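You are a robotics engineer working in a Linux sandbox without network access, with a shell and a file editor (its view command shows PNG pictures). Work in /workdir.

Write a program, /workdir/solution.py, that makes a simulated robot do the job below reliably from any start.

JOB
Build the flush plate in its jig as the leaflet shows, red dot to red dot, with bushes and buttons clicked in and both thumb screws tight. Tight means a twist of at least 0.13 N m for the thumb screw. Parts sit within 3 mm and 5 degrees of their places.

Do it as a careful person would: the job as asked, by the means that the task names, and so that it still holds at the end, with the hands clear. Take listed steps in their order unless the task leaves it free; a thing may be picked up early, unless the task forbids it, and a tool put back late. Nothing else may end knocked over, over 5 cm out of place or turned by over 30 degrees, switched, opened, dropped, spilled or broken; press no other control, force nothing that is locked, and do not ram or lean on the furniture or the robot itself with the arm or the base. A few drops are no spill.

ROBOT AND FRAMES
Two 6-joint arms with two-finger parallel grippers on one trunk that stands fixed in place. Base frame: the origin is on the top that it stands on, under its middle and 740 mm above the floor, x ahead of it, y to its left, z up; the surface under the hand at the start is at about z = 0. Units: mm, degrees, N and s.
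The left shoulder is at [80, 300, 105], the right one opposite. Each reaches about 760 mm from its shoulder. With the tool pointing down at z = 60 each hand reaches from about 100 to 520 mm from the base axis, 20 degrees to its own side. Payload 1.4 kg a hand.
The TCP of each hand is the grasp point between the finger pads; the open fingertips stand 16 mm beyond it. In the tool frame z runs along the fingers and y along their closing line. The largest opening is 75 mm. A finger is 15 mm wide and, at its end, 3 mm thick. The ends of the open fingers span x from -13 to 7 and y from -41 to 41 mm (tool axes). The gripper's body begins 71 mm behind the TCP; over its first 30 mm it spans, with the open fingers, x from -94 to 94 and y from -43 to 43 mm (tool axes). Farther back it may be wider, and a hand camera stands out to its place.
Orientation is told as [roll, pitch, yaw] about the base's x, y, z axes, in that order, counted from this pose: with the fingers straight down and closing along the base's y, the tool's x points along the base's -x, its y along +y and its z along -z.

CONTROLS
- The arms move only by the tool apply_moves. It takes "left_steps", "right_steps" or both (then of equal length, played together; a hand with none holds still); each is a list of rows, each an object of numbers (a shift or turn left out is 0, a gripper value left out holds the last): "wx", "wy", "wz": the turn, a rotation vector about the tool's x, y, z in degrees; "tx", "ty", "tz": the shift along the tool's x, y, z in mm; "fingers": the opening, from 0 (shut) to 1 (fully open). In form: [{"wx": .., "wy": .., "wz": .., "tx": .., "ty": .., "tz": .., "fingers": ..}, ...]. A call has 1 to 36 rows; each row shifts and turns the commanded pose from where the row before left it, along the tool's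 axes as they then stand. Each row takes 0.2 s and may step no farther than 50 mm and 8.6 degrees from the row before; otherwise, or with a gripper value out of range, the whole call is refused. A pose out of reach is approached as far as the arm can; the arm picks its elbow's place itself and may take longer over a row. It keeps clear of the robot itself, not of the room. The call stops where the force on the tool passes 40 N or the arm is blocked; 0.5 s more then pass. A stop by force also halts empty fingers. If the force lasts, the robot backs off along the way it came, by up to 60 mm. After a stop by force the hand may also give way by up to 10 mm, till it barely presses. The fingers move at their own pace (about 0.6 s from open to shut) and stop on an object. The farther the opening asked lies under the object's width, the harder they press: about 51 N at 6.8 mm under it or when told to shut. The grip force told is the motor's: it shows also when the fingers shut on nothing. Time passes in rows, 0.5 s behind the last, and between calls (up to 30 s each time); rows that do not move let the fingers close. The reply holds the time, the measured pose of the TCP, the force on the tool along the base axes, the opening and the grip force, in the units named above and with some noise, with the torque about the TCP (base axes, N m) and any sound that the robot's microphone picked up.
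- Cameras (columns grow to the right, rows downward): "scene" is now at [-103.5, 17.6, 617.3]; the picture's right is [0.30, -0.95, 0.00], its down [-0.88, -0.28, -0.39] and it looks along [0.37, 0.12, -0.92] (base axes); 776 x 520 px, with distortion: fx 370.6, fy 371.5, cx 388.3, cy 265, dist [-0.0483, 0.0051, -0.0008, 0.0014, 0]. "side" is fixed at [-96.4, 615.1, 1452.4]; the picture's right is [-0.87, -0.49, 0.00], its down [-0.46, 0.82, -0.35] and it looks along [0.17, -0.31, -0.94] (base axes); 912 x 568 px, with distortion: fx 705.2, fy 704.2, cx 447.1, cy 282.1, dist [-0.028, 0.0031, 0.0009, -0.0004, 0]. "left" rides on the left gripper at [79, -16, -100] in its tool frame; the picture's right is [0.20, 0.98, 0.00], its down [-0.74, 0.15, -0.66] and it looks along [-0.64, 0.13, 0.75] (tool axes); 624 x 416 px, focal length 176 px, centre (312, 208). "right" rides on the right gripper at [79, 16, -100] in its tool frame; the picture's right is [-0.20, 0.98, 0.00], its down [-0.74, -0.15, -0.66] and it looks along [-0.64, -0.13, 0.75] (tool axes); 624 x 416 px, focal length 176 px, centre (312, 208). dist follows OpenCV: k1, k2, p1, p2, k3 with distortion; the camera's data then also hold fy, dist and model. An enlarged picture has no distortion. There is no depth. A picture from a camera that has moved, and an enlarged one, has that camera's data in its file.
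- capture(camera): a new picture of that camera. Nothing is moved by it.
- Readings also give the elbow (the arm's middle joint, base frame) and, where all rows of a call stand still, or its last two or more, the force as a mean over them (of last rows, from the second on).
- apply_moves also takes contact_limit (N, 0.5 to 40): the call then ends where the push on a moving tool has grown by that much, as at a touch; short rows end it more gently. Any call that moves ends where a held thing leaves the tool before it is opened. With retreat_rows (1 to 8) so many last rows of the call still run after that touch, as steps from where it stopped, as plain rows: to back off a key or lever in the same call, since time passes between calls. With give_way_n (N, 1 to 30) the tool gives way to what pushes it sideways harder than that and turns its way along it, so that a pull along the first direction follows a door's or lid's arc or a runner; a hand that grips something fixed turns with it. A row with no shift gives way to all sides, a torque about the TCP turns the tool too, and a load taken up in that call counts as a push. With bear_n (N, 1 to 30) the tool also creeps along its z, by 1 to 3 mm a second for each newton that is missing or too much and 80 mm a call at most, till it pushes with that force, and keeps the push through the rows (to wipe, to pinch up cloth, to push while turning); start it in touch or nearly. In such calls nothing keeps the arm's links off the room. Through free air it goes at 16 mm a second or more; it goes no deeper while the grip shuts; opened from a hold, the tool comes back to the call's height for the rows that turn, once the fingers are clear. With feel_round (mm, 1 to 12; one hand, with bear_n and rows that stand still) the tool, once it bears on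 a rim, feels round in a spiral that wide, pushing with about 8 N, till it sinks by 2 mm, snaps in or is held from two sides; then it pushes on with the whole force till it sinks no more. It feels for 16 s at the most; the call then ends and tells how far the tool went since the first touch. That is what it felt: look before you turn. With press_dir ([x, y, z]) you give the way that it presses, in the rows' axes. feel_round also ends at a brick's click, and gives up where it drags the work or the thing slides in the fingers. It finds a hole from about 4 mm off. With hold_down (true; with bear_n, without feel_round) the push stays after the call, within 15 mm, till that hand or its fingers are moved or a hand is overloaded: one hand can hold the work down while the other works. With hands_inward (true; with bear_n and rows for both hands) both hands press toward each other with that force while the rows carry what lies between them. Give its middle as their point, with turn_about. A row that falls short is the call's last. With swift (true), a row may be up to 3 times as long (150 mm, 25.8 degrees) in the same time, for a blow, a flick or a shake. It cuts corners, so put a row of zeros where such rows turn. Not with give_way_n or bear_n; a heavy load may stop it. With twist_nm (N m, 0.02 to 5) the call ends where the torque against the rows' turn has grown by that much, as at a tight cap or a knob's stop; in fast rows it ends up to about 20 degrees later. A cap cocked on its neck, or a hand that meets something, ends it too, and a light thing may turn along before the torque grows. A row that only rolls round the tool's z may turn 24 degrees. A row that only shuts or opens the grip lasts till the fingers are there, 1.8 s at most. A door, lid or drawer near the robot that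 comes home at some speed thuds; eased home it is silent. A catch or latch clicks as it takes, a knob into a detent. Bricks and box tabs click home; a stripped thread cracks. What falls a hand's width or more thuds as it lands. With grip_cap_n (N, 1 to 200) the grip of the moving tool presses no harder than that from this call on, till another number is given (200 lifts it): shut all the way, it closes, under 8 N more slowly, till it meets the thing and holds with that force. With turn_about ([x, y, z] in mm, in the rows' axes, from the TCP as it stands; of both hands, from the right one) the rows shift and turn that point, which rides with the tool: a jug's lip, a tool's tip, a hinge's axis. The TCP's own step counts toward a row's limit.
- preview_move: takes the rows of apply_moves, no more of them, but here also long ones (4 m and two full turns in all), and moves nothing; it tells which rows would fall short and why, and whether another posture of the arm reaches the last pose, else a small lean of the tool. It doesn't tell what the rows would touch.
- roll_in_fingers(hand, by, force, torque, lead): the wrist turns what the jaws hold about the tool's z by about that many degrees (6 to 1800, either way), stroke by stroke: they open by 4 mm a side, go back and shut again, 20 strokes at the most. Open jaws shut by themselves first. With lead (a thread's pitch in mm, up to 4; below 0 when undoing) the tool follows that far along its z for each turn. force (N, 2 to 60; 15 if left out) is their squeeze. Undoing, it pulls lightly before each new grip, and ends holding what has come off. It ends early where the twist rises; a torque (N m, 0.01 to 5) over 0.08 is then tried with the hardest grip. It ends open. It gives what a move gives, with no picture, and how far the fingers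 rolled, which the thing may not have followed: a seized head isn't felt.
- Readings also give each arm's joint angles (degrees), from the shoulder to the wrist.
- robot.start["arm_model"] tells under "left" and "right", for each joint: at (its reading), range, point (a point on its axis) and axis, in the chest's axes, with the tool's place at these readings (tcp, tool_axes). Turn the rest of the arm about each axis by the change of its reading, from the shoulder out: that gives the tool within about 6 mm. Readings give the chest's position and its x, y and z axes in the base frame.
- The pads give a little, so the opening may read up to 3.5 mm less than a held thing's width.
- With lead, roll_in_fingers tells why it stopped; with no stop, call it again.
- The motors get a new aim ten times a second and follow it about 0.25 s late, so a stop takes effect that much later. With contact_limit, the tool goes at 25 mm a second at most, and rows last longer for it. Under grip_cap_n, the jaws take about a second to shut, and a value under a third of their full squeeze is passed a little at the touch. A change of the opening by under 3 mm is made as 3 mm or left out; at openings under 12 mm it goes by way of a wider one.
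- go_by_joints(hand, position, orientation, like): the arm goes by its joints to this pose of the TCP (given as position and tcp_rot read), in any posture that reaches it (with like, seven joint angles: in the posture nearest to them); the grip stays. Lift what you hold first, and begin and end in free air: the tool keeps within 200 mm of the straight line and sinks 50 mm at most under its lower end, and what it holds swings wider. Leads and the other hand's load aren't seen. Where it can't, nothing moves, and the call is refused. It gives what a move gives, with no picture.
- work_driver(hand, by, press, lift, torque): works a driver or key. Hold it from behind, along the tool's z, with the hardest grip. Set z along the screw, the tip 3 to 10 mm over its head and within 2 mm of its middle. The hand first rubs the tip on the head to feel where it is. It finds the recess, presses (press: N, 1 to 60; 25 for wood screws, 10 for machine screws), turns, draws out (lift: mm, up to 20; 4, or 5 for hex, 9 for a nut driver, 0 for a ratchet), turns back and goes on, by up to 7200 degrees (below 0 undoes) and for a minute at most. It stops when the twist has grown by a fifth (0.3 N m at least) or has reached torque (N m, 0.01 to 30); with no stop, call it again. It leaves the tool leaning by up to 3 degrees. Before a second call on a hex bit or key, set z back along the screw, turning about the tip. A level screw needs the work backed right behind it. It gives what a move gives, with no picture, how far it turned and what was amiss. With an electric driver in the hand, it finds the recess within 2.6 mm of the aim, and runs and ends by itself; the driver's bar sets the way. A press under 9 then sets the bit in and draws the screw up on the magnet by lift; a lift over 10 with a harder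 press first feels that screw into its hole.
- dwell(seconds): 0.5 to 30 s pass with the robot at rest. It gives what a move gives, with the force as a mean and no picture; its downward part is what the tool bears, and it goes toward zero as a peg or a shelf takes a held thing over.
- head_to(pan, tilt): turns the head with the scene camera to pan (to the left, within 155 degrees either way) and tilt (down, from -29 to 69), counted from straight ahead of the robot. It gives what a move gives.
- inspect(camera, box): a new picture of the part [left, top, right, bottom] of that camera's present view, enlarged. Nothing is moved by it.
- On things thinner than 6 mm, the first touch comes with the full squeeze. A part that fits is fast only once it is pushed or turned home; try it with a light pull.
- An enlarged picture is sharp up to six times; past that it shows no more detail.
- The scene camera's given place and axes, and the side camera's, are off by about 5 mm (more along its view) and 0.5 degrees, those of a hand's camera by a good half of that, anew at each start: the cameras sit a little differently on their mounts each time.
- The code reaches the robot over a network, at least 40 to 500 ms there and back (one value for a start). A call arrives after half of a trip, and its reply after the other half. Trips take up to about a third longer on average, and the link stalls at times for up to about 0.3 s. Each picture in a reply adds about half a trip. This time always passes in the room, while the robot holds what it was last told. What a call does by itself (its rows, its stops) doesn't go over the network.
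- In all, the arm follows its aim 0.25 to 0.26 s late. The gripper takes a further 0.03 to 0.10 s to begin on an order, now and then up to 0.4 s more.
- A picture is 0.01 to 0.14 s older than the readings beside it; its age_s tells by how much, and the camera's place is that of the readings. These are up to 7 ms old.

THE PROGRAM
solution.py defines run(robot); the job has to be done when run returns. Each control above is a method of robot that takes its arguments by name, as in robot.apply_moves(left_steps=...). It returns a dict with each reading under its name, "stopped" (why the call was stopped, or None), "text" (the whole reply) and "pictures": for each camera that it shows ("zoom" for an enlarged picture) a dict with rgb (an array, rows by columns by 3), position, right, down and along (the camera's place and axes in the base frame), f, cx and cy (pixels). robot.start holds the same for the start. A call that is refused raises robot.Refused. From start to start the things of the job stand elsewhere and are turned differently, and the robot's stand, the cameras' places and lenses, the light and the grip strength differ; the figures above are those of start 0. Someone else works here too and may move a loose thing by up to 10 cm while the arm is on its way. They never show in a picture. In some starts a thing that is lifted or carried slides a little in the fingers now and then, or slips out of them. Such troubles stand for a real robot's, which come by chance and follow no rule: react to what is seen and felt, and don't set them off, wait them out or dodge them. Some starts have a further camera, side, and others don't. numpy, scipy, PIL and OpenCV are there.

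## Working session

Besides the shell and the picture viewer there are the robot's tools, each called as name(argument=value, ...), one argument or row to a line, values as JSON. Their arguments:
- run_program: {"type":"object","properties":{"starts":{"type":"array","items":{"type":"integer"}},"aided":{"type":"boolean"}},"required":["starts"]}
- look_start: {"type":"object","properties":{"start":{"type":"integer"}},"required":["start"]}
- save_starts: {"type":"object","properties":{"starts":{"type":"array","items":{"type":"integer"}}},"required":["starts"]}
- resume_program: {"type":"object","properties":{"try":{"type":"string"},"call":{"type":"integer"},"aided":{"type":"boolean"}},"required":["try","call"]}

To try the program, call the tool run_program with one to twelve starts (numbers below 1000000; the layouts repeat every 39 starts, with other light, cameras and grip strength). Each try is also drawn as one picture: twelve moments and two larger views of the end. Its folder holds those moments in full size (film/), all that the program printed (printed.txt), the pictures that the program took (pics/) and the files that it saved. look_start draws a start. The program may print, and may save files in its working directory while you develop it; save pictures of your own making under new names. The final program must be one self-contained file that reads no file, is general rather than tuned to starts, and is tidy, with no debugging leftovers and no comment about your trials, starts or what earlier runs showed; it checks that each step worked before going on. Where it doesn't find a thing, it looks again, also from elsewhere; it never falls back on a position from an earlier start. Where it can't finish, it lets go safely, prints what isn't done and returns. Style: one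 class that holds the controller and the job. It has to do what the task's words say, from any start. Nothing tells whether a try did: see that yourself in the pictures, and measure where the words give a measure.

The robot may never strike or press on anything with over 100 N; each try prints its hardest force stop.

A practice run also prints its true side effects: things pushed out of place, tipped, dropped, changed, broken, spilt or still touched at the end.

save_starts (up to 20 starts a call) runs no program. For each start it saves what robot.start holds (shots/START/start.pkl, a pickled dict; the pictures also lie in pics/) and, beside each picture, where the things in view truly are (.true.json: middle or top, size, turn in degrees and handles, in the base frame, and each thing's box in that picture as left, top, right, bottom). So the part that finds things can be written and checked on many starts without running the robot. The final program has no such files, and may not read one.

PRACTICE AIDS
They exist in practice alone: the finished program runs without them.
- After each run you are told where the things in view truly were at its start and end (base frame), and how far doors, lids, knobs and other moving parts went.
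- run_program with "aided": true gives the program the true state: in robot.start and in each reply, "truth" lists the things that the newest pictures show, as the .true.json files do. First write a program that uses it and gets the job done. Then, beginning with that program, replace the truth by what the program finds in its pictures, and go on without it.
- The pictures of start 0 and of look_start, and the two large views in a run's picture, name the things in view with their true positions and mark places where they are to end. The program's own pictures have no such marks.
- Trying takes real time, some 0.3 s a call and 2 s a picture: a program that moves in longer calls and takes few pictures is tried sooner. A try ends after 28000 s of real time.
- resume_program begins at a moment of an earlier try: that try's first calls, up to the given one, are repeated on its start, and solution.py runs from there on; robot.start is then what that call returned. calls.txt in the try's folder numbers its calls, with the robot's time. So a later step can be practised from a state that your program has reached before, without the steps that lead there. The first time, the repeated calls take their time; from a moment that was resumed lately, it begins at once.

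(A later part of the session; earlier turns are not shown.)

```bash
cd /workdir; cat src/e_class*
```

```text
class Builder:
    """The controller and the job. Whatever goes wrong in a step raises RuntimeError, and is tried again."""

    def __init__(self, robot):
        self.robot, self.reply = robot, robot.start
        names = ["jig", "rack"] + [name for stage in LEAFLET for name, _, _ in stage]
        self.things = [SimpleNamespace(name=name, kind=KINDS[name], T=None, hand=None, base=None, built=False,
                                       block=n, width=0.0, tried={hand: [] for hand in HANDS})
                       for n, name in enumerate(names)]
        self.jig, self.rack, self.frame, self.plate = map(self.first, ("jig", "rack", "frame", "plate"))
        self.stages = [[SimpleNamespace(name=name, base=self.first(base), place=place, thing=None, fast=False)
                        for name, base, place in stage] for stage in LEAFLET]
        self.surveyed, self.reviewed = False, True
        # The filter has six numbers for each thing, for each camera's mount, for each arm's root,
        # for the lasting offsets of its joints and for the slack in them.
        doubts = {thing.block: (0,) * 6 for thing in self.things}
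        doubts["guess"] = (0,) * 6
        doubts["mount", "scene"] = (4, 4, 6, 0.5, 0.5, 0.5)
        for hand in HANDS:
            doubts["mount", hand] = (2.5, 2.5, 2.5, 0.25, 0.25, 0.25)
            doubts["root", hand] = (1.5, 1.5, 2.5, 0.4, 0.9, 0.1)
            doubts["offset", hand] = (0.7, 0.7, 0.7, 3.0, 2.2, 2.7)
            doubts["slack", hand] = SLACK
        self.blocks = {key: slice(6 * n, 6 * n + 6) for n, key in enumerate(doubts)}
        self.P = np.diag(np.concatenate(list(doubts.values())) ** 2)
        for hand in HANDS:
            self.tie_root(hand)
        self.root = dict(ROOT)
        self.offset = {hand: np.zeros(6) for hand in HANDS}
        self.slack = {hand: np.zeros(6) for hand in HANDS}
        self.lead = {hand: np.zeros(6) for hand in HANDS}
        self.mount = {camera: np.eye(4) for camera in (*HANDS, "scene")}
        self.casts = {camera: colour_cast(robot.start["pictures"][camera]["rgb"]) for camera in self.mount}
        self.lenses = {camera: view_of(robot.start["pictures"][camera], camera, self.casts[camera])
                       for camera in self.mount}
        self.brackets = {hand: inv(self.reading(hand)) @ self.lenses[hand].given for hand in HANDS}
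        self.last_seen_at = {hand: self.joints(hand) for hand in HANDS}
        self.rest = dict(self.last_seen_at)
        self.calibrated, self.clicked, self.suspects = set(), False, []
        self.bodies = {hand: body_points(hand) for hand in HANDS}
        self.green = np.zeros((len(ROOM_Y), len(ROOM_X)), bool)
        self.not_green = self.green.copy()
        self.searched = np.zeros(self.green.shape, np.float32)
        self.table = self.walls = self.room = self.ahead = self.heights = None
        self.random = np.random.default_rng(1)

    def tie_root(self, hand):
        """The readings are shifted so that the joints' offsets turn the tool at home, but hardly move it."""
        frames = frames_of(ROOT[hand], HOME)
        anchor, tie, root = shift(*frames[6][:3, 3]), np.eye(len(self.P)), self.blocks["root", hand]
        tie[root, root] = adjoint(inv(ROOT[hand]) @ anchor)
        tie[root, self.blocks["offset", hand]] = -tie[root, root][:, :3] @ swings_of(frames, anchor)[:3]
        self.P = tie @ self.P @ tie.T

    # Where the robot and the things are

    def reading(self, hand):
        roll, pitch, yaw = self.reply[hand + "_tcp_rot"]
        return shift(*self.reply[hand + "_position"]) @ about(Z, yaw) @ about(Y, pitch) @ about(X, roll) @ DOWN

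    def error(self, hand):
        return self.offset[hand] + self.slack[hand]

    def joints(self, hand):
        return joints_for(ROOT[hand], self.reading(hand)) + self.error(hand)

    def frames(self, hand, joints):
        return frames_of(self.root[hand], joints)

    def posture(self, hand, T):
        return joints_for(self.root[hand], T)

    def tool(self, hand):
        return self.frames(hand, self.joints(hand))[6]

    def opening(self, hand):
        return self.reply[hand + "_grip_width"]

    def where(self, thing):
        return self.tool(thing.hand) @ thing.T if thing.hand else thing.T

    def middle(self, thing):
        return carry(self.where(thing), [thing.kind.model.middle])[0]

    def first(self, name):
        return next(thing for thing in self.things if thing.name == name)

    def known(self):
        return [thing for thing in self.things if thing.T is not None]

    def missing(self, name):
        return [thing for thing in self.things if thing.name == name and thing.T is None]

    def held(self, hand):
        return next((thing for thing in self.things if thing.hand == hand), None)

    def eye(self, view):
        if view.camera == "scene":
            return view.given @ self.mount["scene"]
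        return self.tool(view.camera) @ self.brackets[view.camera] @ self.mount[view.camera]

    def assume(self, thing, T, doubt, hand=None, base=None):
        """Starts a thing's estimate afresh, in the frame of the hand that holds it or the base that bears it."""
        thing.T, thing.hand, thing.base = base.T @ T if base else T, hand, base
        block, back = self.blocks[thing.block], np.kron(np.eye(2), T[:3, :3].T)
        tie = np.zeros((6, len(self.P)))
        if base:
            tie[:, self.blocks[base.block]] = adjoint(inv(T))
        self.P[block] = tie @ self.P
        self.P[:, block] = self.P @ tie.T
        self.P[block, block] += back @ np.diag(np.square(doubt)) @ back.T

    def loosen(self, thing, doubt):
        """Allows for a thing having shifted, together with what it bears."""
        spread, back = np.zeros((len(self.P), 6)), np.kron(np.eye(2), thing.T[:3, :3].T)
        for other in self.known():
            if other is thing or other.base is thing:
                spread[self.blocks[other.block]] = adjoint(inv(other.T) @ thing.T) @ back * doubt
        self.P = self.P + spread @ spread.T

    # Looking and listening

    def hear(self, reply):
        self.clicked |= "snap" in reply.get("heard", "")
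        return reply

    def look(self, camera, centre=None, radius=0.0):
        """Takes a picture: the whole view, or a ball about the centre enlarged."""
        if centre is None:
            picture = self.hear(self.robot.capture(camera=camera))["pictures"][camera]
        else:
            lens = self.lenses[camera]
            lens.eye = self.eye(lens)
            pixels = np.clip(project(lens, capsule(centre, centre, radius)), 0, lens.size)
            share = np.clip((np.ptp(pixels, axis=0) / lens.size).max(), 1 / 6, 1)
            corner = np.clip((pixels.min(0) + pixels.max(0) - share * lens.size) / 2, 0, (1 - share) * lens.size)
            part = np.r_[corner, corner + share * lens.size].round().tolist()
            picture = self.hear(self.robot.inspect(camera=camera, box=part))["pictures"]["zoom"]
        view = view_of(picture, camera, self.casts[camera])
        if centre is None:
            self.lenses[camera] = view
        for hand in HANDS:
            self.forget_slack(hand)
        view.eye = self.eye(view)
        return view

    def forget_slack(self, hand):
        """The farther an arm has moved since its last picture, the less is known of its slack."""
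        joints, block = self.joints(hand), self.blocks["slack", hand]
        kept = 0.97 * np.exp(-np.abs(joints - self.last_seen_at[hand]).max() / 25)
        self.last_seen_at[hand] = joints
        self.slack[hand] = kept * self.slack[hand]
        self.P[block] *= kept
        self.P[:, block] *= kept
        self.P[block, block] += (1 - kept ** 2) * np.diag(np.square(SLACK))

    def robot_solids(self, camera):
        solids = [capsule(MAST[0], 0.8 * MAST[1], 36), lathe([(56, 0), (56, 35)], sides=12)]
        for hand in HANDS:
            arm, fingers = arm_solids(hand, self.joints(hand) - self.offset[hand]), fingers_of(self.opening(hand))
            if hand != camera:
                fingers = [np.vstack([capsule(p, p, 10) for p in np.vstack(fingers[n::2])]) for n in (0, 1)]
            solids += [carry(self.tool(hand), solid) for solid in fingers]
            solids += arm[:3] if hand == camera else arm
        return solids

    def blockers(self, view, thing, T):
        """The hulls that may hide a part of the thing, if it is at T."""
        centre, reach = carry(T, [thing.kind.model.middle])[0], thing.kind.model.radius

        def in_line(corners):
            middle = corners.mean(0)
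            return from_segment(middle, view.eye[:3, 3], centre) < reach + norm(corners - middle, axis=1).max()

        hulls = [planes_of(solid) - (0, 0, 0, 0.8) for solid in self.robot_solids(view.camera) if in_line(solid)]
        for other in self.known():
            if other is not thing:
                place, model = self.where(other), other.kind.model
                hulls += [hull @ inv(place) + (0, 0, 0, 0.4) for solid, hull in zip(model.solids, model.hulls)
                          if in_line(carry(place, solid))]
        return hulls

    def covered(self, view, above, skip=None):
        """The pixels that show the robot, or a known thing that stands higher than above."""
        solids = self.robot_solids(view.camera)
        for thing in self.known():
            if thing is not skip:
                solids += [s for s in (carry(self.where(thing), s) for s in thing.kind.model.solids)
                           if s[:, Z].max() > above]
        mask = np.zeros(view.size[::-1], np.uint8)
        for solid in solids:
            paint(mask, view, solid, 2)
        return mask > 0

    def match(self, view, thing, reach=5.0):
        """Fits a thing to a picture within what the filter allows, and changes nothing."""
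        view.eye, T = self.eye(view), self.where(thing)
        H = np.zeros((6, len(self.P)))
        H[:, self.blocks[thing.block]] = np.eye(6)
        H[:, self.blocks["mount", view.camera]] = -adjoint(inv(T) @ view.eye)
        for hand in HANDS:
            sign = (hand == thing.hand) - (hand == view.camera)
            swings = sign * swings_of(self.frames(hand, self.joints(hand)), T)
            H[:, self.blocks["offset", hand]] = H[:, self.blocks["slack", hand]] = swings
            H[:, self.blocks["root", hand]] = sign * adjoint(inv(T) @ self.root[hand])
        noise = np.square(PICTURE_NOISE) * (norm(T[:3, 3] - view.eye[:3, 3]) / 150) ** np.repeat((2, 0), 3)
        fit = fit_edges(view, thing.kind.model, T, H @ self.P @ H.T + np.diag(noise),
                        self.blockers(view, thing, T), reach)
        fit.gain = self.P @ H.T @ inv(fit.basis)
        return fit

    def learn(self, fit):
        change = fit.gain @ fit.x
        self.P = self.P - fit.gain @ (np.eye(6) - fit.covariance) @ fit.gain.T
        for thing in self.known():
            thing.T = thing.T @ from_twist(change[self.blocks[thing.block]])
        for camera in self.mount:
            self.mount[camera] = self.mount[camera] @ from_twist(change[self.blocks["mount", camera]])
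        for hand in HANDS:
            self.root[hand] = self.root[hand] @ from_twist(change[self.blocks["root", hand]])
            self.offset[hand] = self.offset[hand] + change[self.blocks["offset", hand]]
            self.slack[hand] = self.slack[hand] + change[self.blocks["slack", hand]]

    def observe(self, view, thing, reach=5.0):
        """Updates the filter if the picture shows the thing about where it should be."""
        fit = self.match(view, thing, reach)
        if thing.hand:
            steady = self.P
            self.loosen(thing, SLIP)
            slid = self.match(view, thing, 8)
            fit, self.P = (slid, self.P) if slid.support > fit.support + 0.08 or fit.x @ fit.x > 40 else (fit, steady)
        if fit.support < thing.kind.support - 0.12 * (thing.built or bool(thing.hand)) or fit.x @ fit.x > 60:
            return False
        self.learn(fit)
        return True

    def take_bearings(self, hand, reach=5.0):
        view = self.look(hand)
        marks = [thing for thing in self.known() if thing.name in ("jig", "rack") or thing.built]
        view.marks = [self.observe(view, thing, reach) for thing in marks
                      if thing.kind.model.radius > 100 and norm(self.middle(thing) - view.eye[:3, 3]) < 600]
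        return view

    def calibrate(self, hand):
        """Finds the camera's place from the fingers, and the joints' offsets from the jig and the rack."""
        marks = [thing for thing in (self.jig, self.rack) if thing.T is not None]
        if not marks:
            raise RuntimeError("neither the jig nor the rack has been found")
        mark = min(marks, key=lambda thing: norm(self.middle(thing) - BASE[hand]))
        seen = 0
        for roll in (0, 65, -65, 30, -30, 90, -90):
            self.travel(hand, self.viewpoint(hand, self.middle(mark), roll), FULL_OPENING)
            if roll == 0:
                self.sight_fingers(hand)
            seen += any(self.take_bearings(hand, 20).marks)
            if seen == 3:
                self.calibrated.add(hand)
                return
        raise RuntimeError(f"the {hand} camera does not find the jig")

    def sight_fingers(self, hand):
        model = model_of(fingers_of(self.opening(hand))[:6], step=1.5)
        model.edges = model.edges[(np.abs(model.edges[:, 5]) > 0.05) | (model.edges[:, Z] > 10)]
        view, T = self.look(hand, self.tool(hand)[:3, 3], 42), self.tool(hand)
        H = np.zeros((6, len(self.P)))
        H[:, self.blocks["mount", hand]] = -adjoint(inv(T) @ view.eye)
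        fit = fit_edges(view, model, T, H @ self.P @ H.T + np.diag(np.square(PICTURE_NOISE)), (), 5)
        fit.gain = self.P @ H.T @ inv(fit.basis)
        if fit.support > 0.55:
            self.learn(fit)

    # Finding things

    def chart(self, view):
        """Maps the table, the distance from the walls, and the room left by these and by the leaflet."""
        pixels = project(view, level_grid(ROOM_X, ROOM_Y, 0))
        in_view = sample(~self.covered(view, 0), pixels) > 0.99
        green = sample(coloured(view, "table"), pixels) > 0.5
        self.green |= in_view & green
        self.not_green |= in_view & ~green
        patches = cv2.morphologyEx(np.uint8(self.green), cv2.MORPH_OPEN, disc(20))
        _, labels, stats, _ = cv2.connectedComponentsWithStats(patches)
        corners = cv2.boxPoints(cv2.minAreaRect(cv2.findNonZero(patches * (stats[labels, 4] > 600))))
        self.table, free = np.zeros((2, *patches.shape), np.uint8)
        fill(self.table, corners, 1)
        for a, b in zip(corners, np.roll(corners, 1, 0)):
            outward = (a + b) / 2 - corners.mean(0)
            if outward[X] < -0.3 * norm(outward):
                fill(free, np.vstack([corners, corners + 2 * outward]), 1)
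        solid = np.uint8(self.not_green & (patches == 0))
        for thing in self.known():
            fill(solid, (carry(self.where(thing), thing.kind.model.corners)[:, :2] - CORNER) / CELL, 0, 4)
        tall = cv2.morphologyEx(solid, cv2.MORPH_OPEN, disc(190))
        for _ in range(6):
            tall = cv2.dilate(tall, disc(20)) & solid
        free |= self.table
        self.walls, self.room = (CELL * cv2.distanceTransform(mask, cv2.DIST_L2, 5)
                                 for mask in (free, free & ~(tall & cv2.erode(self.table, disc(70)))))
        across = min(corners[1] - corners[0], corners[2] - corners[1], key=norm)
        self.ahead = np.r_[across, 0] / norm(across) * np.sign(across[X])

    def hints(self, view, names):
        """Places on the table where something of these kinds' colour and size shows, likeliest first."""
        size, colour = min(KINDS[name].model.radius for name in names), KINDS[names[0]].colour
        cell = 2 if size < 30 else CELL
        grid = level_grid(np.arange(ROOM_X[0], ROOM_X[-1], cell), np.arange(ROOM_Y[0], ROOM_Y[-1], cell), 8)
        explained = np.uint8(self.covered(view, np.inf))
        for thing in self.known():
            solids = thing.kind.model.solids if thing.kind.colour == colour else []
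            if colour == "grey" and thing is self.jig:
                solids = [lathe([(7, JIG_TOP)], x) for x in (-148.5, 148.5)] + thing.kind.model.solids[1:]
            for solid in solids:
                paint(explained, view, carry(self.where(thing), solid), 3)
        seen = sample(coloured(view, colour) & (explained == 0), project(view, grid))
        if size < 30:
            _, labels, stats, _ = cv2.connectedComponentsWithStats(np.uint8(seen > 0.5))
            large = np.uint8((stats[labels, 2:4].max(-1) * cell > 75) & (labels > 0))
            seen[cv2.dilate(large, np.ones((5, 5))) > 0] = 0
        blob = cv2.GaussianBlur(seen, (0, 0), 0.3 * size / cell)
        tops = blob == cv2.dilate(blob, np.ones((int(1.5 * size / cell) | 1,) * 2))
        tops &= (blob > (0.2 if size < 30 else 0.4)) & self.in_range(view, grid)
        tops &= (read_map(cv2.erode(self.table, disc(30)), grid, CELL) > 0) & (read_map(self.room, grid, CELL) > 15)
        return list(grid[tops][np.argsort(-blob[tops])])

    @staticmethod
    def in_range(view, points):
        """Which points a camera sees steeply enough."""
        return norm(points[..., :2] - view.eye[:2, 3], axis=-1) < 1.8 * view.eye[Z, 3]

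    def supports(self, view, hint):
        """The points, one for each surface, that a part seen at the hint could stand on."""
        self.map_heights(*[thing for thing in self.things if thing.kind.model.radius < 100])
        ray = view.eye[:3, 3] - hint
        found = []
        for level in (0, JIG_TOP, JIG_TOP + FLOOR, RACK_TOP, JIG_TOP + 16 + PLATE_TOP):
            point = hint + ray * (level + 8 - hint[Z]) / ray[Z]
            if (np.abs(read_map(self.heights[1], capsule(point, point, 9)) - level) < 2).any():
                found.append(point)
        return found or [hint]

    def recognise(self, view, hint, names):
        """The name and pose of whatever fits the picture best at the hint, if anything fits."""
        best, found, likeness = 0.0, (None, None), 0.0
        for point, name in product(self.supports(view, hint), names):
            kind, level = KINDS[name], point[Z] - 8
            if level > 0 and kind.model.radius > 100:
                continue
            evidence = np.where(self.covered(view, level + 3), 0, 2 * coloured(view, kind.colour) - 1)
            rests = shift(z=level) @ rests_of(kind, 6 if kind.model.radius > 100 else 10, kind.hangs and level > 0)
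            for score, T in match_outline(view, evidence, kind, rests, point):
                likeness = max(likeness, score)
                guess = SimpleNamespace(kind=kind, block="guess")
                self.assume(guess, T, resting(kind))
                fit = self.match(view, guess, 2 + kind.model.radius / 25)
                merit = (fit.support + score) / 2 * min(1, fit.seen + 0.5) - 0.35 * self.lacks_dot(view, kind, fit.T)
                if merit - kind.merit > best:
                    best, found = merit - kind.merit, (name, T @ from_twist((fit.gain @ fit.x)[self.blocks["guess"]]))
        if not best and view.camera == "scene":
            self.suspects.append((likeness, names, hint))
        return found

    @staticmethod
    def lacks_dot(view, kind, T):
        """From 0, if the kind has no red dot or it shows where it should, to 1."""
        if kind.dot is None:
            return 0.0
        tones = sample(view.tone, project(view, carry(T, lathe([(2, kind.dot[Z])], *kind.dot[:2], 8)))[None])[0]
        return np.clip((0.85 - (tones[:, 1] / (tones[:, 0] + 12)).max()) / 0.3, 0, 1)

    def search(self, view, groups=LOOKALIKES):
        """Looks closely at whatever in a wide view could be a missing thing."""
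        for names in groups:
            size, tried = max(KINDS[name].model.radius for name in names), []
            while any(map(self.missing, names)) and len(tried) < 8:
                view.eye = self.eye(view)
                hints = [hint for hint in self.hints(view, names) if all(norm(hint - old) > 15 for old in tried)]
                if not hints:
                    break
                tried.append(hints[0])
                close = self.look(view.camera, hints[0], 1.5 * size + 10) if size < 100 else view
                name, T = self.recognise(close, hints[0], names)
                twins = [thing for thing in self.known() if thing.name == name
                         and norm(self.middle(thing) - carry(T, [thing.kind.model.middle])[0]) < 16]
                for thing in (twins or self.missing(name))[:1]:
                    if thing.built or thing.hand:
                        continue
                    self.assume(thing, T, resting(thing.kind))
                    if size >= 100:
                        close = self.look(view.camera, self.middle(thing), thing.kind.model.radius + 10)
                    if not self.observe(close, thing):
                        thing.T = None
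                    elif thing is self.rack:
                        for spring, (x, y) in zip(self.missing("spring"), RACK_PEGS):
                            self.assume(spring, shift(x, y, RACK_TOP), resting(spring.kind, 1, 0.1), base=thing)
        grid = level_grid(ROOM_X, ROOM_Y, 0)
        self.searched += sample(~self.covered(view, 0), project(view, grid)) * self.in_range(view, grid)

    def scan(self, groups=LOOKALIKES):
        """Searches with the head's camera."""
        for pan in (0, 50, -50):
            self.reply = self.robot.head_to(pan=pan, tilt=58)
            view = self.look("scene")
            self.chart(view)
            for mark in (self.jig, self.rack):
                if mark.T is not None:
                    self.observe(view, mark)
            self.search(view, groups)

    def explore(self, anywhere):
        """Searches with a hand's camera where the head saw something unclear, or has seen least."""
        self.map_heights()
        grid = level_grid(ROOM_X, ROOM_Y, 0)
        bare = (read_map(self.heights[10], grid) == 0) & (self.table > 0) & (self.room > 40) & (reach_to(grid) < 700)
        point = grid.reshape(-1, 3)[cv2.GaussianBlur(bare * np.exp(-2 * self.searched), (0, 0), 40 / CELL).argmax()]
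        suspects = [entry for entry in self.suspects if any(map(self.missing, entry[1]))]
        if suspects and not anywhere:
            point = max(suspects, key=lambda entry: entry[0])[2]
        self.suspects = [entry for entry in suspects if norm(entry[2] - point) > 60]
        self.searched[norm(grid - point, axis=-1) < 60] += 1
        hand = nearer_hand(point)
        self.make_ready(hand)
        self.travel(hand, self.viewpoint(hand, point), FULL_OPENING)
        self.search(self.take_bearings(hand))
```

```bash
cd /workdir; cat src/f_move*
```

```text
    # Planning

    def map_heights(self, *skipped):
        """Height maps of the robot's feet and the things at rest, widened by several margins."""
        solids = [lathe([(50, 0), (50, 30)], sides=12)]
        solids += [solid for hand in HANDS for solid in arm_solids(hand, FOLDED)[:2]]
        solids += [carry(thing.T, solid) for thing in self.known() for solid in thing.kind.model.solids
                   if not thing.hand and all(thing is not other for other in skipped)]
        self.heights = {margin: np.zeros(np.multiply(self.green.shape, CELL), np.uint8) for margin in (1, 3, 10, 20)}
        for solid in sorted(solids, key=lambda solid: solid[:, Z].max()):
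            for margin, grid in self.heights.items():
                fill(grid, solid[:, :2] - CORNER, max(0, round(solid[:, Z].max())), margin)

    def headroom(self, points, margin):
        return (points[..., Z] - read_map(self.heights[margin], points)).min(-1)

    def hand_points(self, hand, opening):
        """Points that cover the hand and what it holds, in the tool's frame."""
        thing = self.held(hand)
        load = [carry(thing.T, thing.kind.model.edges[::7, :3])] if thing else []
        return np.vstack([finger_points(opening)[::2], self.bodies[hand], *load])

    def clearance(self, hand, joints, other_joints):
        """How far an arm keeps from the robot itself, from the other arm and from tall things."""
        frames, other = frames_of(ROOT[hand], joints - self.offset[hand]), OTHER[hand]
        centres, radii = balls_of(hand, frames)
        others, sizes = balls_of(other, frames_of(ROOT[other], other_joints - self.offset[other]))
        apart = (norm(centres[..., None, :] - others, axis=-1) - sizes).min(-1) - 12
        room = read_map(self.room, centres - LEAFLET_LEAN * centres[..., Z:] * self.ahead, CELL)
        beside = np.minimum(apart, np.minimum(room, read_map(self.walls, centres, CELL)) - 4) - radii
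        return np.minimum(beside.min(-1), own_clearance(frames, centres, radii))

    def spare(self, hand, joints):
        """How many degrees a posture keeps from the joints' ends."""
        read = joints - self.offset[hand]
        return np.nan_to_num(np.minimum(read - LIMITS[:, 0], LIMITS[:, 1] - read).min(-1), nan=-99)

    def rate(self, hand, poses, opening, rise, leeway=0):
        """A cost for each tool pose; infinite where it cannot be reached, or left by rising straight.

        A leeway of up to 1 gives up the margins.
        """
        cost = np.full(len(poses), np.inf)
        joints = self.posture(hand, np.stack([poses, shift(z=rise) @ poses]))
        spare = self.spare(hand, joints).min(0)
        live = np.flatnonzero(spare > 2 - 3 * leeway)
        if len(live) == 0:
            return cost
        raised = self.posture(hand, shift(z=HOVER) @ poses[live])
        postures = np.stack([joints[0, live], np.where(np.isnan(raised), joints[1, live], raised)])
        clear = self.clearance(hand, postures, self.rest[OTHER[hand]]).min(0)
        fingers, body = carry(poses[live], finger_points(opening)), carry(poses[live], self.bodies[hand])
        tight, easy, over = self.headroom(fingers, 1), self.headroom(fingers, 3), self.headroom(body, 10)
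        roomy = self.headroom(carry(poses[live], finger_points(opening + 6)[::2]), 3)
        tilt, lean = 1 + poses[live, Z, Z], np.abs(poses[live, Z, Y])
        total = (2 * np.exp((2 - spare[live]) / 4) + 3 * np.exp((30 - joints[0, live, 2]) / 15) + 2 * tilt + 8 * lean
                 + 3 * np.exp((5 - np.maximum(clear, -5)) / 8) + np.exp(1 - np.maximum(tight, -1))
                 + 2 * (easy < 0.5) + 1.2 * (roomy < 0.5) + np.exp((5 - np.maximum(over, -5)) / 8))
        free = (clear > 5 - 4 * leeway) & (tight > 0.8 - 1.5 * leeway) & (over > 5 - 8 * leeway)
        cost[live] = np.where(free, total, np.inf)
        return cost

    def rate_grasps(self, hand, kind, T, rise, leeway, wanted=True):
        """The cost of each of a kind's grasps, by spin, for a part at T."""
        poses = T @ kind.spins[:, None] @ kind.grasps
        cost = np.full(poses.shape[:2], np.inf)
        level = (poses[..., Z, Z] < -0.5) & (np.abs(poses[..., Z, Y]) < 0.3) & wanted
        for width in np.unique(kind.widths):
            some = level & (kind.widths == width)
            cost[some] = self.rate(hand, poses[some], min(width + 7 - 3 * leeway, FULL_OPENING), rise, leeway)
        return cost

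    def rise_for(self, thing):
        """How far a thing has to go straight up to be free of its surroundings."""
        points = carry(thing.T, thing.kind.model.corners)
        self.map_heights(thing)
        return max(6.0, 3 - self.headroom(points, 1))

    def resting_places(self, thing, hands):
        """Free places on the table, in every attitude, that are handy for these arms.

        Each is the pose to let go in and the pose that the thing then takes: a
        round part that is let go leaning on its rim falls on its side.
        """
        spots = level_grid(ROOM_X[::6], ROOM_Y[::6], 0).reshape(-1, 3)
        handy = sum(((norm(spots - BASE[hand] * (1, 1, 0), axis=1) - 300) / 120) ** 2 for hand in hands) / len(hands)
        handy += norm(spots - self.middle(thing), axis=1) / 800 + 0.2 * self.random.random(len(spots))
        inside = cv2.erode(self.table, disc(50)) & (self.room > 50)
        spots = spots[np.argsort(handy)[:400]]
        places = []
        for rest in rests_of(thing.kind, 30):
            corners = carry(rest, thing.kind.model.corners)
            points = np.vstack([corners[::3], carry(rest, thing.kind.model.edges[::4, :3])]) + spots[:, None]
            margin = 10 if thing.kind.model.radius > 100 else 20
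            free = (read_map(self.heights[margin], points) == 0) & (read_map(inside, points, CELL) > 0)
            chosen = []
            for spot in spots[free.all(1)]:
                if len(chosen) < 3 and all(norm(spot - other) > 90 for other in chosen):
                    chosen.append(spot)
            drops = [rest]
            if abs(rest[Z, Z]) < 0.5 and self.where(thing)[Z, Z] < -0.5:
                drops = [set_down(thing.kind.model, rest @ about(Y, lean)) for lean in (10, 20)]
            places += [(n, shift(*spot) @ drop, shift(*spot) @ rest) for n, spot in enumerate(chosen) for drop in drops]
        return [place[1:] for place in sorted(places, key=lambda entry: entry[0])]

    def plan(self, thing, goal, leeway):
        """The hand and grasp to take a thing with, and a place to put it on the way if one grasp will not do."""
        kind, rise = thing.kind, self.rise_for(thing)
        puts = {hand: np.min([early / (kind.early + 1) + self.rate_grasps(hand, kind, shift(z=early) @ goal,
                                                                         kind.entry + 4 - early, 0).min(0)
                              for early in {0, kind.early / 2, kind.early}], 0) for hand in HANDS}
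        self.map_heights()
        poses, picks = thing.T @ kind.spins[:, None] @ kind.grasps, {}
        for hand in HANDS:
            picks[hand] = self.rate_grasps(hand, kind, thing.T, rise, leeway) + kind.costs + self.effort(hand, poses)
            for tried in thing.tried[hand]:
                picks[hand] += 2 * np.exp((poses[..., :3, :3] * tried[:3, :3]).sum((-2, -1)) - 3)

        def leg(hand, arrival, stop, rest):
            cost = picks[hand] + arrival
            spin, grasp = np.unravel_index(cost.argmin(), cost.shape)
            return SimpleNamespace(cost=cost.min() + rest, thing=thing, hand=hand, rise=rise, stop=stop,
                                   grasp=kind.spins[spin] @ kind.grasps[grasp], width=kind.widths[grasp])

        best = min((leg(hand, puts[hand], None, 0) for hand in HANDS), key=lambda plan: plan.cost)
        self.map_heights(thing)
        for first, second in product(HANDS, repeat=2):
            least = picks[first].min() + (puts[second] + kind.costs).min() + DETOUR + 1
            places = self.resting_places(thing, {first, second}) if least < best.cost else []
            for drop, place in places:
                if least + 1 > best.cost:
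                    break
                arrival = self.rate_grasps(first, kind, shift(z=1.5) @ drop, 6, leeway, np.isfinite(picks[first].min(0)))
                if (picks[first] + arrival.min(0)).min() < np.inf:
                    again = self.rate_grasps(second, kind, place, 6, 0, np.isfinite(puts[second])).min(0)
                    rest = min((again + kind.costs + puts[second]).min(), 15 - 8 * min(place[Z, Z], 0)) + DETOUR
                    best = min(best, leg(first, arrival.min(0), (drop, place), rest), key=lambda plan: plan.cost)
        return best

    def awkwardness(self, points, floor):
        """How badly a thing can be picked up from each of several places, given by points that cover it."""
        middles = points.mean(-2)
        near = np.minimum(reach_to(middles), norm(middles[..., :2], axis=-1) + 20)
        cost = (np.maximum(reach_to(middles) - 450, 0) / 25 + np.maximum(170 - near, 0) / 15
                + np.maximum(130 - read_map(self.room, middles, CELL), 0) / 20
                + sum(3 * (read_map(self.heights[margin], points) > floor + 2).mean(-1) for margin in (10, 20)))
        return np.where((read_map(cv2.erode(self.table, disc(50)), points, CELL) > 0).all(-1), cost, np.inf)

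    def plan_shove(self, thing):
        """A hand, and the poses that its shut fingers go between to push a thing to a handier place."""
        points = carry(thing.T, thing.kind.model.edges[::3, :3])
        middle, floor = points.mean(0), max(0.0, round(points[:, Z].min() - 1))
        ways, steps = (self.jig.T @ about(Z, np.arange(0, 360, 5)))[:, :3, X], np.arange(0, 121, 10)
        moves = ways[:, None, None] * steps[:, None, None]
        self.map_heights()
        with_it = self.heights
        self.map_heights(thing)
        without = self.heights
        core = middle + (points - middle) * (1 - 4 / thing.kind.model.radius)
        hits = (read_map(without[1], core + moves) > floor + 2).mean(-1)
        gains = np.where(np.maximum.accumulate(hits, 1) <= hits[:, :1] + 0.05,
                         self.awkwardness(points + moves, floor) + steps / 100, np.inf)
        gains[:, :2] = np.inf
        turns = np.array([about(Z, heading) @ DOWN @ about(Y, tilt) @ about(X, lean) for heading, tilt, lean
                          in product(range(0, 360, 15), range(-50, 51, 10), range(-60, 61, 12))])
        turns = turns[turns[:, Z, Z] < -0.45] @ shift(z=-FINGER_TIP)
        turns = shift(*middle[:2], floor + 3.5 - carry(turns, finger_points(0))[..., Z].min(1)) @ turns
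        best = SimpleNamespace(cost=np.inf, thing=thing)
        for n, hand in product(np.argsort(gains.min(1)), HANDS):
            if gains[n].min() + 1 > best.cost or norm(middle - BASE[hand]) > 760:
                continue
            self.heights, whim = with_it, 0.5 * self.random.random()
            behind = read_map(with_it[3], middle - np.outer(np.arange(150), ways[n])) <= floor + 2
            for back in behind.argmax() + np.array([6, 14, 24]):
                starts = shift(*-back * ways[n]) @ turns
                cost = self.rate(hand, starts, 0, 20, 0.7)
                if cost.min() < np.inf:
                    break
            self.heights, starts, cost = without, starts[cost < np.inf], cost[cost < np.inf]
            touch = (read_map(with_it[1], middle + np.outer(np.arange(150) - back + 4, ways[n])) > floor + 2).argmax()
            for step, gain in zip(steps, gains[n]):
                ends = shift(*(touch + step) * ways[n]) @ starts
                cost = np.maximum(cost, self.rate(hand, ends, 0, 6, 0.7))
                if not np.isfinite(cost).any():
                    break
                k = cost.argmin()
                if gain + whim + 0.3 * cost[k] < best.cost:
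                    best = SimpleNamespace(cost=gain + whim + 0.3 * cost[k], thing=thing, hand=hand,
                                           start=starts[k], end=ends[k])
        return best

    def effort(self, hand, poses):
        """A small cost for how far the joints have to go."""
        return np.nan_to_num(np.abs(self.posture(hand, poses) - self.joints(hand)).max(-1)) / 300

    def strain(self, hand, poses):
        """A cost for how far the joints yield, and whether they can be aimed, when pressing hard in these poses."""
        joints = np.nan_to_num(self.posture(hand, poses))
        aims = pressing(hand, joints, 26)
        frames = frames_of(ROOT[hand], aims - self.offset[hand])
        cramped = (self.spare(hand, aims) < 0) | (own_clearance(frames, *balls_of(hand, frames)) < 5)
        return np.abs(aims - joints).max(-1) / 20 + 5 * cramped

    def stair(self, hand, T, low, high):
        """Postures that rise over a tool pose: straight if the arm can, else leaning outward."""
        heights = np.linspace(low, high, int(abs(high - low) / 6) + 2)[:, None]
        swing = np.degrees(np.arctan2(*(T[:2, 3] - BASE[hand][:2])[::-1]))
        leans = about(Z, swing) @ about(Y, -np.arange(0, 50, 1.0)) @ about(Z, -swing)
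        joints = self.posture(hand, shift(*T[:2, 3], T[Z, 3] + heights) @ leans @ shift(*-T[:3, 3]) @ T)
        spare = np.minimum(self.spare(hand, joints), 1.5)
        if spare.max(1).min() < -6:
            raise RuntimeError("the arm cannot get there")
        return list(joints[np.arange(len(joints)), spare.argmax(1)])

    def safe_height(self, hand, T, least):
        """How far over a tool pose the hand can travel."""
        self.map_heights()
        opening = self.opening(hand) if self.held(hand) else FULL_OPENING
        return min(max(least, 14 - self.headroom(carry(T, self.hand_points(hand, opening)), 20)), 110)

    def viewpoint(self, hand, point, roll=0.0):
        """A clear posture from which the hand's camera has a good view of the point."""
        swing = np.degrees(np.arctan2(*(point - BASE[hand])[1::-1]))
        joints = np.array([(swing + aside, lean, bend, pitch + 180 - lean - bend, 0, roll) for aside, lean, bend, pitch
                           in product(range(-45, 46, 15), range(-45, 61, 15), range(40, 151, 10), range(-50, 11, 10))])
        joints = joints[self.spare(hand, joints) > 4]
        frames = self.frames(hand, joints)
        eyes = frames[6] @ self.brackets[hand]
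        ray = point - eyes[:, :3, 3]
        distance = norm(ray, axis=1)
        ahead = (ray * eyes[:, :3, Z]).sum(1) / distance + 0.4 * (ray * eyes[:, :3, Y]).sum(1) / -distance
        cost = np.abs(distance - 240) / 200 + ray[:, Z] / distance - 2 * ahead
        cost[(frames[6][:, Z, 3] < 115) | (self.clearance(hand, joints, self.joints(OTHER[hand])) < 20)] = np.inf
        if cost.min() == np.inf:
            raise RuntimeError(f"the {hand} arm finds no place to look from")
        return joints[cost.argmin()]

    # Moving

    def follow(self, hand, waypoints, opening=None, pace=1.0, whole=False, **options):
        """Moves through the postures; returns why it was stopped, if it was.

        The command leads each joint by its friction, in the way that it moves.
        With whole, a move that the arm cannot finish is not begun.
        """
        corners = np.array([self.joints(hand), *waypoints]) - self.error(hand)
        path = np.vstack([np.linspace(a, b, int(np.abs(b - a).max()) + 2) for a, b in zip(corners, corners[1:])])
        poses = frames_of(ROOT[hand], path)[6]
        steps = inv(poses[:-1]) @ poses[1:]
        turns = np.degrees(Rotation.from_matrix(steps[:, :3, :3]).magnitude())
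        shares = norm(steps[:, :3, 3], axis=1) / 42, turns / 7.8, np.abs(np.diff(path, axis=0)).max(1) / 8
        along = np.r_[0, np.cumsum(np.max(shares, 0))] / pace
        count = int(along[-1]) + (3 if along[-1] > 1 else 1)
        speed = np.minimum(np.minimum(np.arange(count), np.arange(count)[::-1]) * 0.34 + 0.33, 1)
        marks = np.r_[0, np.cumsum(speed)] / speed.sum() * along[-1]
        path = np.stack([np.interp(marks, along, column) for column in path.T], 1)
        leads = [self.lead[hand]]
        for step in np.diff(path, axis=0):
            leads.append(np.clip(leads[-1] + 3 * step, -DRAG, DRAG))
        poses = frames_of(ROOT[hand], path + leads)[6]
        rows = rows_of([to_twist(step) for step in inv(poses[:-1]) @ poses[1:]])
        if whole and "fall short" in self.robot.preview_move(**{hand + "_steps": rows})["text"]:
            return "out of reach"
        stopped = self.send(hand, rows, opening, **options)
        self.lead[hand] = 0 * DRAG if stopped else path[-1] + leads[-1] + self.error(hand) - self.joints(hand)
        return stopped

    def send(self, hand, rows, opening=None, **options):
        if opening is not None:
            rows[0]["fingers"] = float(min(opening / FULL_OPENING, 1))
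        for first in range(0, len(rows), 36):
            self.reply = self.hear(self.robot.apply_moves(**{hand + "_steps": rows[first:first + 36]}, **options))
            if self.reply["stopped"]:
                break
        return self.reply["stopped"]

    def grip(self, hand, opening, **options):
        self.send(hand, rows_of([np.zeros(6)]), opening, **options)

    def move(self, hand, waypoints, opening=None, pace=1.0):
        """Moves through free air, and makes sure that the hand has arrived."""
        stopped = self.follow(hand, waypoints, opening, pace)
        self.lead[hand] = np.clip(self.lead[hand], -DRAG, DRAG)
        miss = norm(self.tool(hand)[:3, 3] - self.frames(hand, waypoints[-1])[6][:3, 3])
        if stopped or miss > 20:
            raise RuntimeError(stopped or f"the {hand} arm falls short")

    def settle(self, hand, T, within=1.0):
        """Nudges the tool against the joints' friction until it stands at T."""
        for _ in range(4):
            miss = to_twist(inv(self.tool(hand)) @ T)
            if norm(miss[:3]) < within and norm(miss[3:]) < within:
                return
            self.move(hand, self.stair(hand, T, 0, 0)[:1])
        if norm(self.tool(hand)[:3, 3] - T[:3, 3]) > within + 3:
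            raise RuntimeError(f"something holds the {hand} hand back")

    def shortfall(self, hand, corners, points):
        """By how much a path through these postures comes too near to anything."""
        path = np.vstack([np.linspace(a, b, int(np.abs(b - a).max() / 3) + 2) for a, b in zip(corners, corners[1:])])
        gaps = np.stack([self.clearance(hand, path, self.joints(OTHER[hand])) - 4,
                         self.headroom(carry(self.frames(hand, path)[6], points), 20) - 4])
        gone = np.r_[0, np.cumsum(np.abs(np.diff(path, axis=0)).max(1))]
        wanted = np.minimum(gaps[:, :1] + 0.3 * gone, gaps[:, -1:] + 0.3 * (gone[-1] - gone))
        lack = np.maximum(np.minimum(wanted - 2, 8) - gaps, 0)
        return lack.max() + lack.mean()

    def travel(self, hand, goal, opening=None):
        """Goes from one posture in free air to another, by a detour if need be."""
        self.map_heights()
        start, vias = self.joints(hand), np.zeros((0, 6))
        points = self.hand_points(hand, opening or self.opening(hand))
        least = self.shortfall(hand, [start, goal], points)
        for n in range(500):
            if least <= 0:
                break
            if n < 80 or len(vias) == 0:
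                other = start + np.sort(self.random.random(1 + n % 3))[:, None] * (goal - start)
                raised = self.random.uniform((-50, 60, 50, -20), (20, 135, 80, 20), (len(other), 4))
                other[:, 1:5] += min(1, 0.2 + n / 30) * self.random.random((len(other), 1)) * (raised - other[:, 1:5])
                other[:, [0, 5]] += self.random.normal(size=(len(other), 2)) * (n / 6, n / 2)
            else:
                other = vias + self.random.normal(size=vias.shape) * 12 * (self.random.random(vias.shape) < 0.4)
            other = np.clip(other, LIMITS[:, 0] + 6, LIMITS[:, 1] - 6)
            shortfall = self.shortfall(hand, [start, *other, goal], points)
            if shortfall < least:
                vias, least = other, shortfall
        if least > 8:
            raise RuntimeError(f"the {hand} arm finds no clear path")
        self.move(hand, [*vias, goal], opening)

    def withdraw(self, hand, least=45.0):
        """Rises to where the hand can travel."""
        T = self.tool(hand)
        self.move(hand, self.stair(hand, T, 0, self.safe_height(hand, T, least)), pace=0.6)

    def folded(self, hand, outward):
        """The clear, high posture that points nearest to so many degrees outward; upright if there is room."""
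        joints = np.array([FOLDED + (SIDE[hand] * swing, up, -up, 0, 0, 0)
                           for swing, up in product(range(-70, 101, 5), (35, 24, 12, 0))])
        lack = np.maximum(25 - self.clearance(hand, joints, FOLDED), 0)
        return joints[np.argmin(np.abs(SIDE[hand] * joints[:, 0] - outward) - 0.5 * joints[:, 1] + 5 * lack)]

    def park(self, hand):
        if np.abs(self.joints(hand) - self.rest[hand]).max() > 8:
            self.travel(hand, self.rest[hand])
```

```bash
cd /workdir; sed -n 1,230p src/g_job*
```

```text
    # Handling

    def make_ready(self, hand):
        self.park(OTHER[hand])
        if hand not in self.calibrated:
            self.calibrate(hand)

    def hover(self, hand, T, least, opening=None):
        """Travels to a posture high enough over a tool pose; returns how high that is."""
        height = self.safe_height(hand, T, least)
        self.travel(hand, self.stair(hand, T, height, height)[0], opening)
        return height

    def lower(self, hand, T, high, low, opening=None, limit=12):
        """Goes straight down over a tool pose; returns whether something stopped it."""
        return self.follow(hand, self.stair(hand, T, high, low), opening, 0.3, contact_limit=limit)

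    def sight(self, hand, thing, reach=4.0):
        """Looks closely at a thing; returns whether it is about where it was thought to be."""
        radius = thing.kind.model.radius
        return self.observe(self.look(hand, self.middle(thing), 1.2 * radius + 12), thing, reach)

    def confirm(self, hand, thing):
        """Makes sure of the poses of a thing and its neighbours; what has been moved is looked for around the hand."""
        view, middle = self.take_bearings(hand), self.middle(thing)
        near = [other for other in self.known() if other is not thing and other is not self.jig
                and not (other.built or other.base)
                and norm(carry(other.T, other.kind.model.edges[:, :3]) - middle, axis=1).min() < 45]
        gone = [other for other in near + [thing]
                if (other is thing or self.match(view, other).seen > 0.6) and not self.sight(hand, other, 8)]
        for other in self.known():
            if any(one is other or one is other.base for one in gone):
                other.T = other.base = None
        if gone:
            self.search(view)
        return not any(other is thing for other in gone) and thing.T is not None

    def take(self, plan):
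        """Picks a thing up; returns False if it turns out to lie otherwise than planned."""
        thing, hand, planned = plan.thing, plan.hand, plan.thing.T @ plan.grasp
        thing.tried[hand].append(planned)
        self.make_ready(hand)
        high = self.hover(hand, planned, HOVER, FULL_OPENING)
        if not self.confirm(hand, thing) or np.abs(to_twist(inv(planned) @ thing.T @ plan.grasp)).max() > 15:
            thing.tried[hand].pop()
            return False
        self.map_heights()
        if self.rate(hand, (thing.T @ plan.grasp)[None], min(plan.width + 4, FULL_OPENING), plan.rise, 1.5) == np.inf:
            return False
        openings = np.minimum(plan.width + np.array([24, 18, 14, 11, 9, 7, 5]), FULL_OPENING)
        opening = next((opening for opening in openings
                        if self.headroom(carry(thing.T @ plan.grasp, finger_points(opening)), 3) > 0), openings[-1])
        low = min(high, 5 - self.headroom(carry(thing.T @ plan.grasp, finger_points(0)), 3))
        self.move(hand, self.stair(hand, thing.T @ plan.grasp, high, low), opening, 0.6)
        if not self.sight(hand, thing):
            thing.T = None
            self.withdraw(hand)
            return False
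        T = thing.T @ plan.grasp
        self.settle(hand, shift(z=low) @ T, 2.5)
        self.lower(hand, T, low, 0)
        self.settle(hand, T, 2.2)
        self.grip(hand, 0, grip_cap_n=thing.kind.squeeze)
        if not -4.5 < self.opening(hand) - plan.width < 2:
            raise RuntimeError(f"the fingers have not got hold of the {thing.name}")
        thing.width, askew = self.opening(hand), to_twist(inv(self.tool(hand)) @ T) * (1, 0, 1, 0, 1, 0)
        self.assume(thing, from_twist(askew) @ inv(plan.grasp), IN_HAND, hand)
        T = self.tool(hand)
        self.move(hand, self.stair(hand, T, 0, self.safe_height(hand, T, plan.rise + 10)), pace=0.4)
        self.loosen(thing, SLIDE)
        self.loosen(self.rack, NUDGE)
        if not self.sight(hand, thing):
            raise RuntimeError(f"the {thing.name} does not sit in the fingers as it should")
        thing.tried = {hand: [] for hand in HANDS}
        return True

    def shove(self, plan):
        """Pushes a thing along the table with the shut fingers, and looks where it has got to."""
        thing, hand, before = plan.thing, plan.hand, self.middle(plan.thing)
        self.make_ready(hand)
        high = self.hover(hand, plan.start, HOVER, FULL_OPENING)
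        if not self.confirm(hand, thing) or norm(self.middle(thing) - before) > 6:
            return
        start, end = shift(*(self.middle(thing) - before) * (1, 1, 0)) @ np.array([plan.start, plan.end])
        self.grip(hand, 0, grip_cap_n=15)
        self.approach(hand, start, min(high, 30), 1.5)
        if not self.lower(hand, start, min(high, 30), 0):
            self.settle(hand, start, 2)
            shares = np.linspace(0, 1, 12)[1:, None]
            path = [self.stair(hand, shift(*offset) @ start, 0, 0)[0] for offset in shares * (end - start)[:3, 3]]
            self.follow(hand, path, pace=0.2, contact_limit=25)
            back = (start - end)[:3, 3]
            self.move(hand, self.stair(hand, shift(*5 * back / norm(back)) @ self.tool(hand), 1, 1)[:1], pace=0.2)
        self.withdraw(hand, 70)
        self.grip(hand, FULL_OPENING)
        self.loosen(self.rack, 2 * np.array(NUDGE))
        thing.T, thing.tried = None, {hand: [] for hand in HANDS}
        self.search(self.take_bearings(hand))

    def choose_pose(self, hand, goal, entry, early):
        """The spin of the held thing that suits the goal best, how far above it to let go, and the cost."""
        thing = self.held(hand)
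        earlies = np.repeat([0, early / 2, early, early + 2.5], len(thing.kind.spins))
        spins = np.tile(thing.kind.spins, (4, 1, 1))
        poses = shift(z=earlies) @ goal @ spins @ inv(thing.T)
        cost = self.rate(hand, poses, self.opening(hand) + 6, entry + 4 - early, 1) + earlies / (early + 1)
        cost += self.effort(hand, poses)
        return spins[cost.argmin()], earlies[cost.argmin()], cost.min()

    def put_down(self, hand, wished=None):
        """Lays the held thing on the table, at the wished place if that can be done."""
        thing = self.held(hand)
        self.map_heights()
        for drop, place in [wished] * (wished is not None) + self.resting_places(thing, {hand}):
            spin, early, cost = self.choose_pose(hand, drop, 4, 3)
            if cost < np.inf:
                break
        else:
            raise RuntimeError(f"there is no place to lay the {thing.name} down")
        T = drop @ spin @ inv(thing.T)
        high = self.hover(hand, T, 25)
        self.take_bearings(hand)
        self.move(hand, self.stair(hand, T, high, 10), pace=0.5)
        self.follow(hand, self.stair(hand, T, 10, early - 0.5), pace=0.2)
        self.release(hand)
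        self.assume(thing, place @ spin, resting(thing.kind, 3, 8))
        self.withdraw(hand)

    def aim(self, hand, base, place):
        """Looks at the held thing and its place together; returns the tool's pose that puts it there."""
        thing = self.held(hand)
        view = self.look(hand, (base.T @ place)[:3, 3] + (0, 0, thing.kind.entry), 1.2 * thing.kind.model.radius + 30)
        if not (self.observe(view, base, 3) and self.observe(view, thing, 3)):
            raise RuntimeError(f"the {thing.name} or its place is not seen")
        return base.T @ place @ inv(thing.T)

    def insert(self, hand, base, place):
        """Puts the held thing into its place on the base, trying round about it if it catches."""
        thing = self.held(hand)
        entry = thing.kind.entry
        self.map_heights()
        spin, early, cost = self.choose_pose(hand, base.T @ place, entry, thing.kind.early)
        if cost == np.inf:
            raise RuntimeError(f"the {thing.name} cannot be put in as it is held")
        place = place @ spin
        high = self.hover(hand, base.T @ place @ inv(thing.T), entry + 22)
        self.loosen(thing, SLIDE)
        self.take_bearings(hand)
        T = self.aim(hand, base, place)
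        clear = 3 - self.headroom(carry(T, self.hand_points(hand, self.opening(hand))), 3)
        self.approach(hand, T, np.clip(clear, entry + 6, high), 2.5)
        for offset in PECKS:
            T = self.aim(hand, base, place)
            sight = (T @ self.brackets[hand])[:2, Z]
            T = shift(*np.array([sight, sight[::-1] * (-1, 1)]).T @ offset / norm(sight)) @ T
            self.approach(hand, T, entry + 2, 1.5)
            if self.sink(hand, T, early):
                return
            self.approach(hand, T, entry + 5, 4)
            self.loosen(thing, SLIDE)
        raise RuntimeError(f"the {thing.name} does not go into its place")

    def height_over(self, hand, T):
        return self.tool(hand)[Z, 3] - T[Z, 3]

    def approach(self, hand, T, height, within, opening=None):
        """Goes straight up or down to a height over a tool pose."""
        self.move(hand, self.stair(hand, T, self.height_over(hand, T), height), opening, 0.5)
        self.settle(hand, shift(z=height) @ T, within)

    def sink(self, hand, T, early):
        """Lowers the held thing, circling lightly where it catches; returns whether it got down."""
        caught = 0
        while (high := self.height_over(hand, T)) > early + 1.2 and caught < 2:
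            low = max(high - 7, early - 2)
            if caught:
                circle = about(Z, np.arange(0, 720, 45))[:, :2, 0] * np.r_[2, 4:7:12j, 4, 2, 0][:, None]
                self.follow(hand, [self.stair(hand, shift(*xy) @ T, low, low)[0] for xy in circle], pace=0.12)
            else:
                self.follow(hand, self.stair(hand, T, high, low), pace=0.2)
            caught = caught + 1 if self.height_over(hand, T) > (high + low) / 2 else 0
        return self.height_over(hand, T) < early + 2

    def bear(self, hand, force):
        """Pushes straight down on what the tool touches; returns why it cannot, if so."""
        return self.follow(hand, [pressing(hand, self.joints(hand), force)], pace=20, whole=force > 0)

    def press(self, hand, most):
        """Pushes down ever harder until something clicks, and eases off."""
        for force in range(8, most + 1, 6):
            if self.clicked or self.bear(hand, force):
                break
        self.bear(hand, force / 3)
        self.bear(hand, 0)

    def click(self, step):
        """Presses a part home with the finger tips of the handier arm."""
        thing, (top, opening) = step.thing, CLICKS[step.name]
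        tips = np.array([shift(z=top) @ about(Z, heading) @ DOWN @ about(Y, tilt)
                         @ shift(np.interp(tilt, (-5, 5), (-6.3, 5.1)), 0, -FINGER_TIP)
                         for heading, tilt in product(range(0, 360, 15), range(-40, 41, 5))])
        self.map_heights()
        costs = np.array([self.rate(hand, shift(z=2) @ thing.T @ tips, opening, 10, 1)
                          + self.effort(hand, thing.T @ tips) + self.strain(hand, thing.T @ tips) for hand in HANDS])
        if costs.min() == np.inf:
            raise RuntimeError(f"no finger reaches the {thing.name}")
        hand, tip = HANDS[costs.min(1).argmin()], tips[costs.min(0).argmin()]
        self.make_ready(hand)
        self.hover(hand, thing.T @ tip, 40, FULL_OPENING)
        self.check(hand, step)
        self.clicked = False
        for most in (26, 32):
            if not self.clicked:
                self.approach(hand, thing.T @ tip, 6, 1.5, opening)
                self.follow(hand, self.stair(hand, thing.T @ tip, 6, -2), pace=0.2)
                self.press(hand, most)
        self.withdraw(hand)
        self.grip(hand, FULL_OPENING)
        self.check(hand, step)
        if not self.clicked:
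            print(f"The {thing.name} sits in its place and has been pressed hard, but no click was heard.")
        step.fast = True

    def stroke_for(self, hand, tips):
        """The longest clockwise sweep of postures about a vertical axis, with the finger tips at its origin."""
        poses = tips @ about(Z, np.arange(360, 0, -5)) @ DOWN @ shift(z=-FINGER_TIP)
        joints = self.posture(hand, poses)
        order = np.argsort(-np.nan_to_num(joints[:, 5]))
        free = (self.spare(hand, joints) > 3) & (self.clearance(hand, joints, self.rest[OTHER[hand]]) > 8)
        runs = np.split(order, np.flatnonzero(~free[order]))
```

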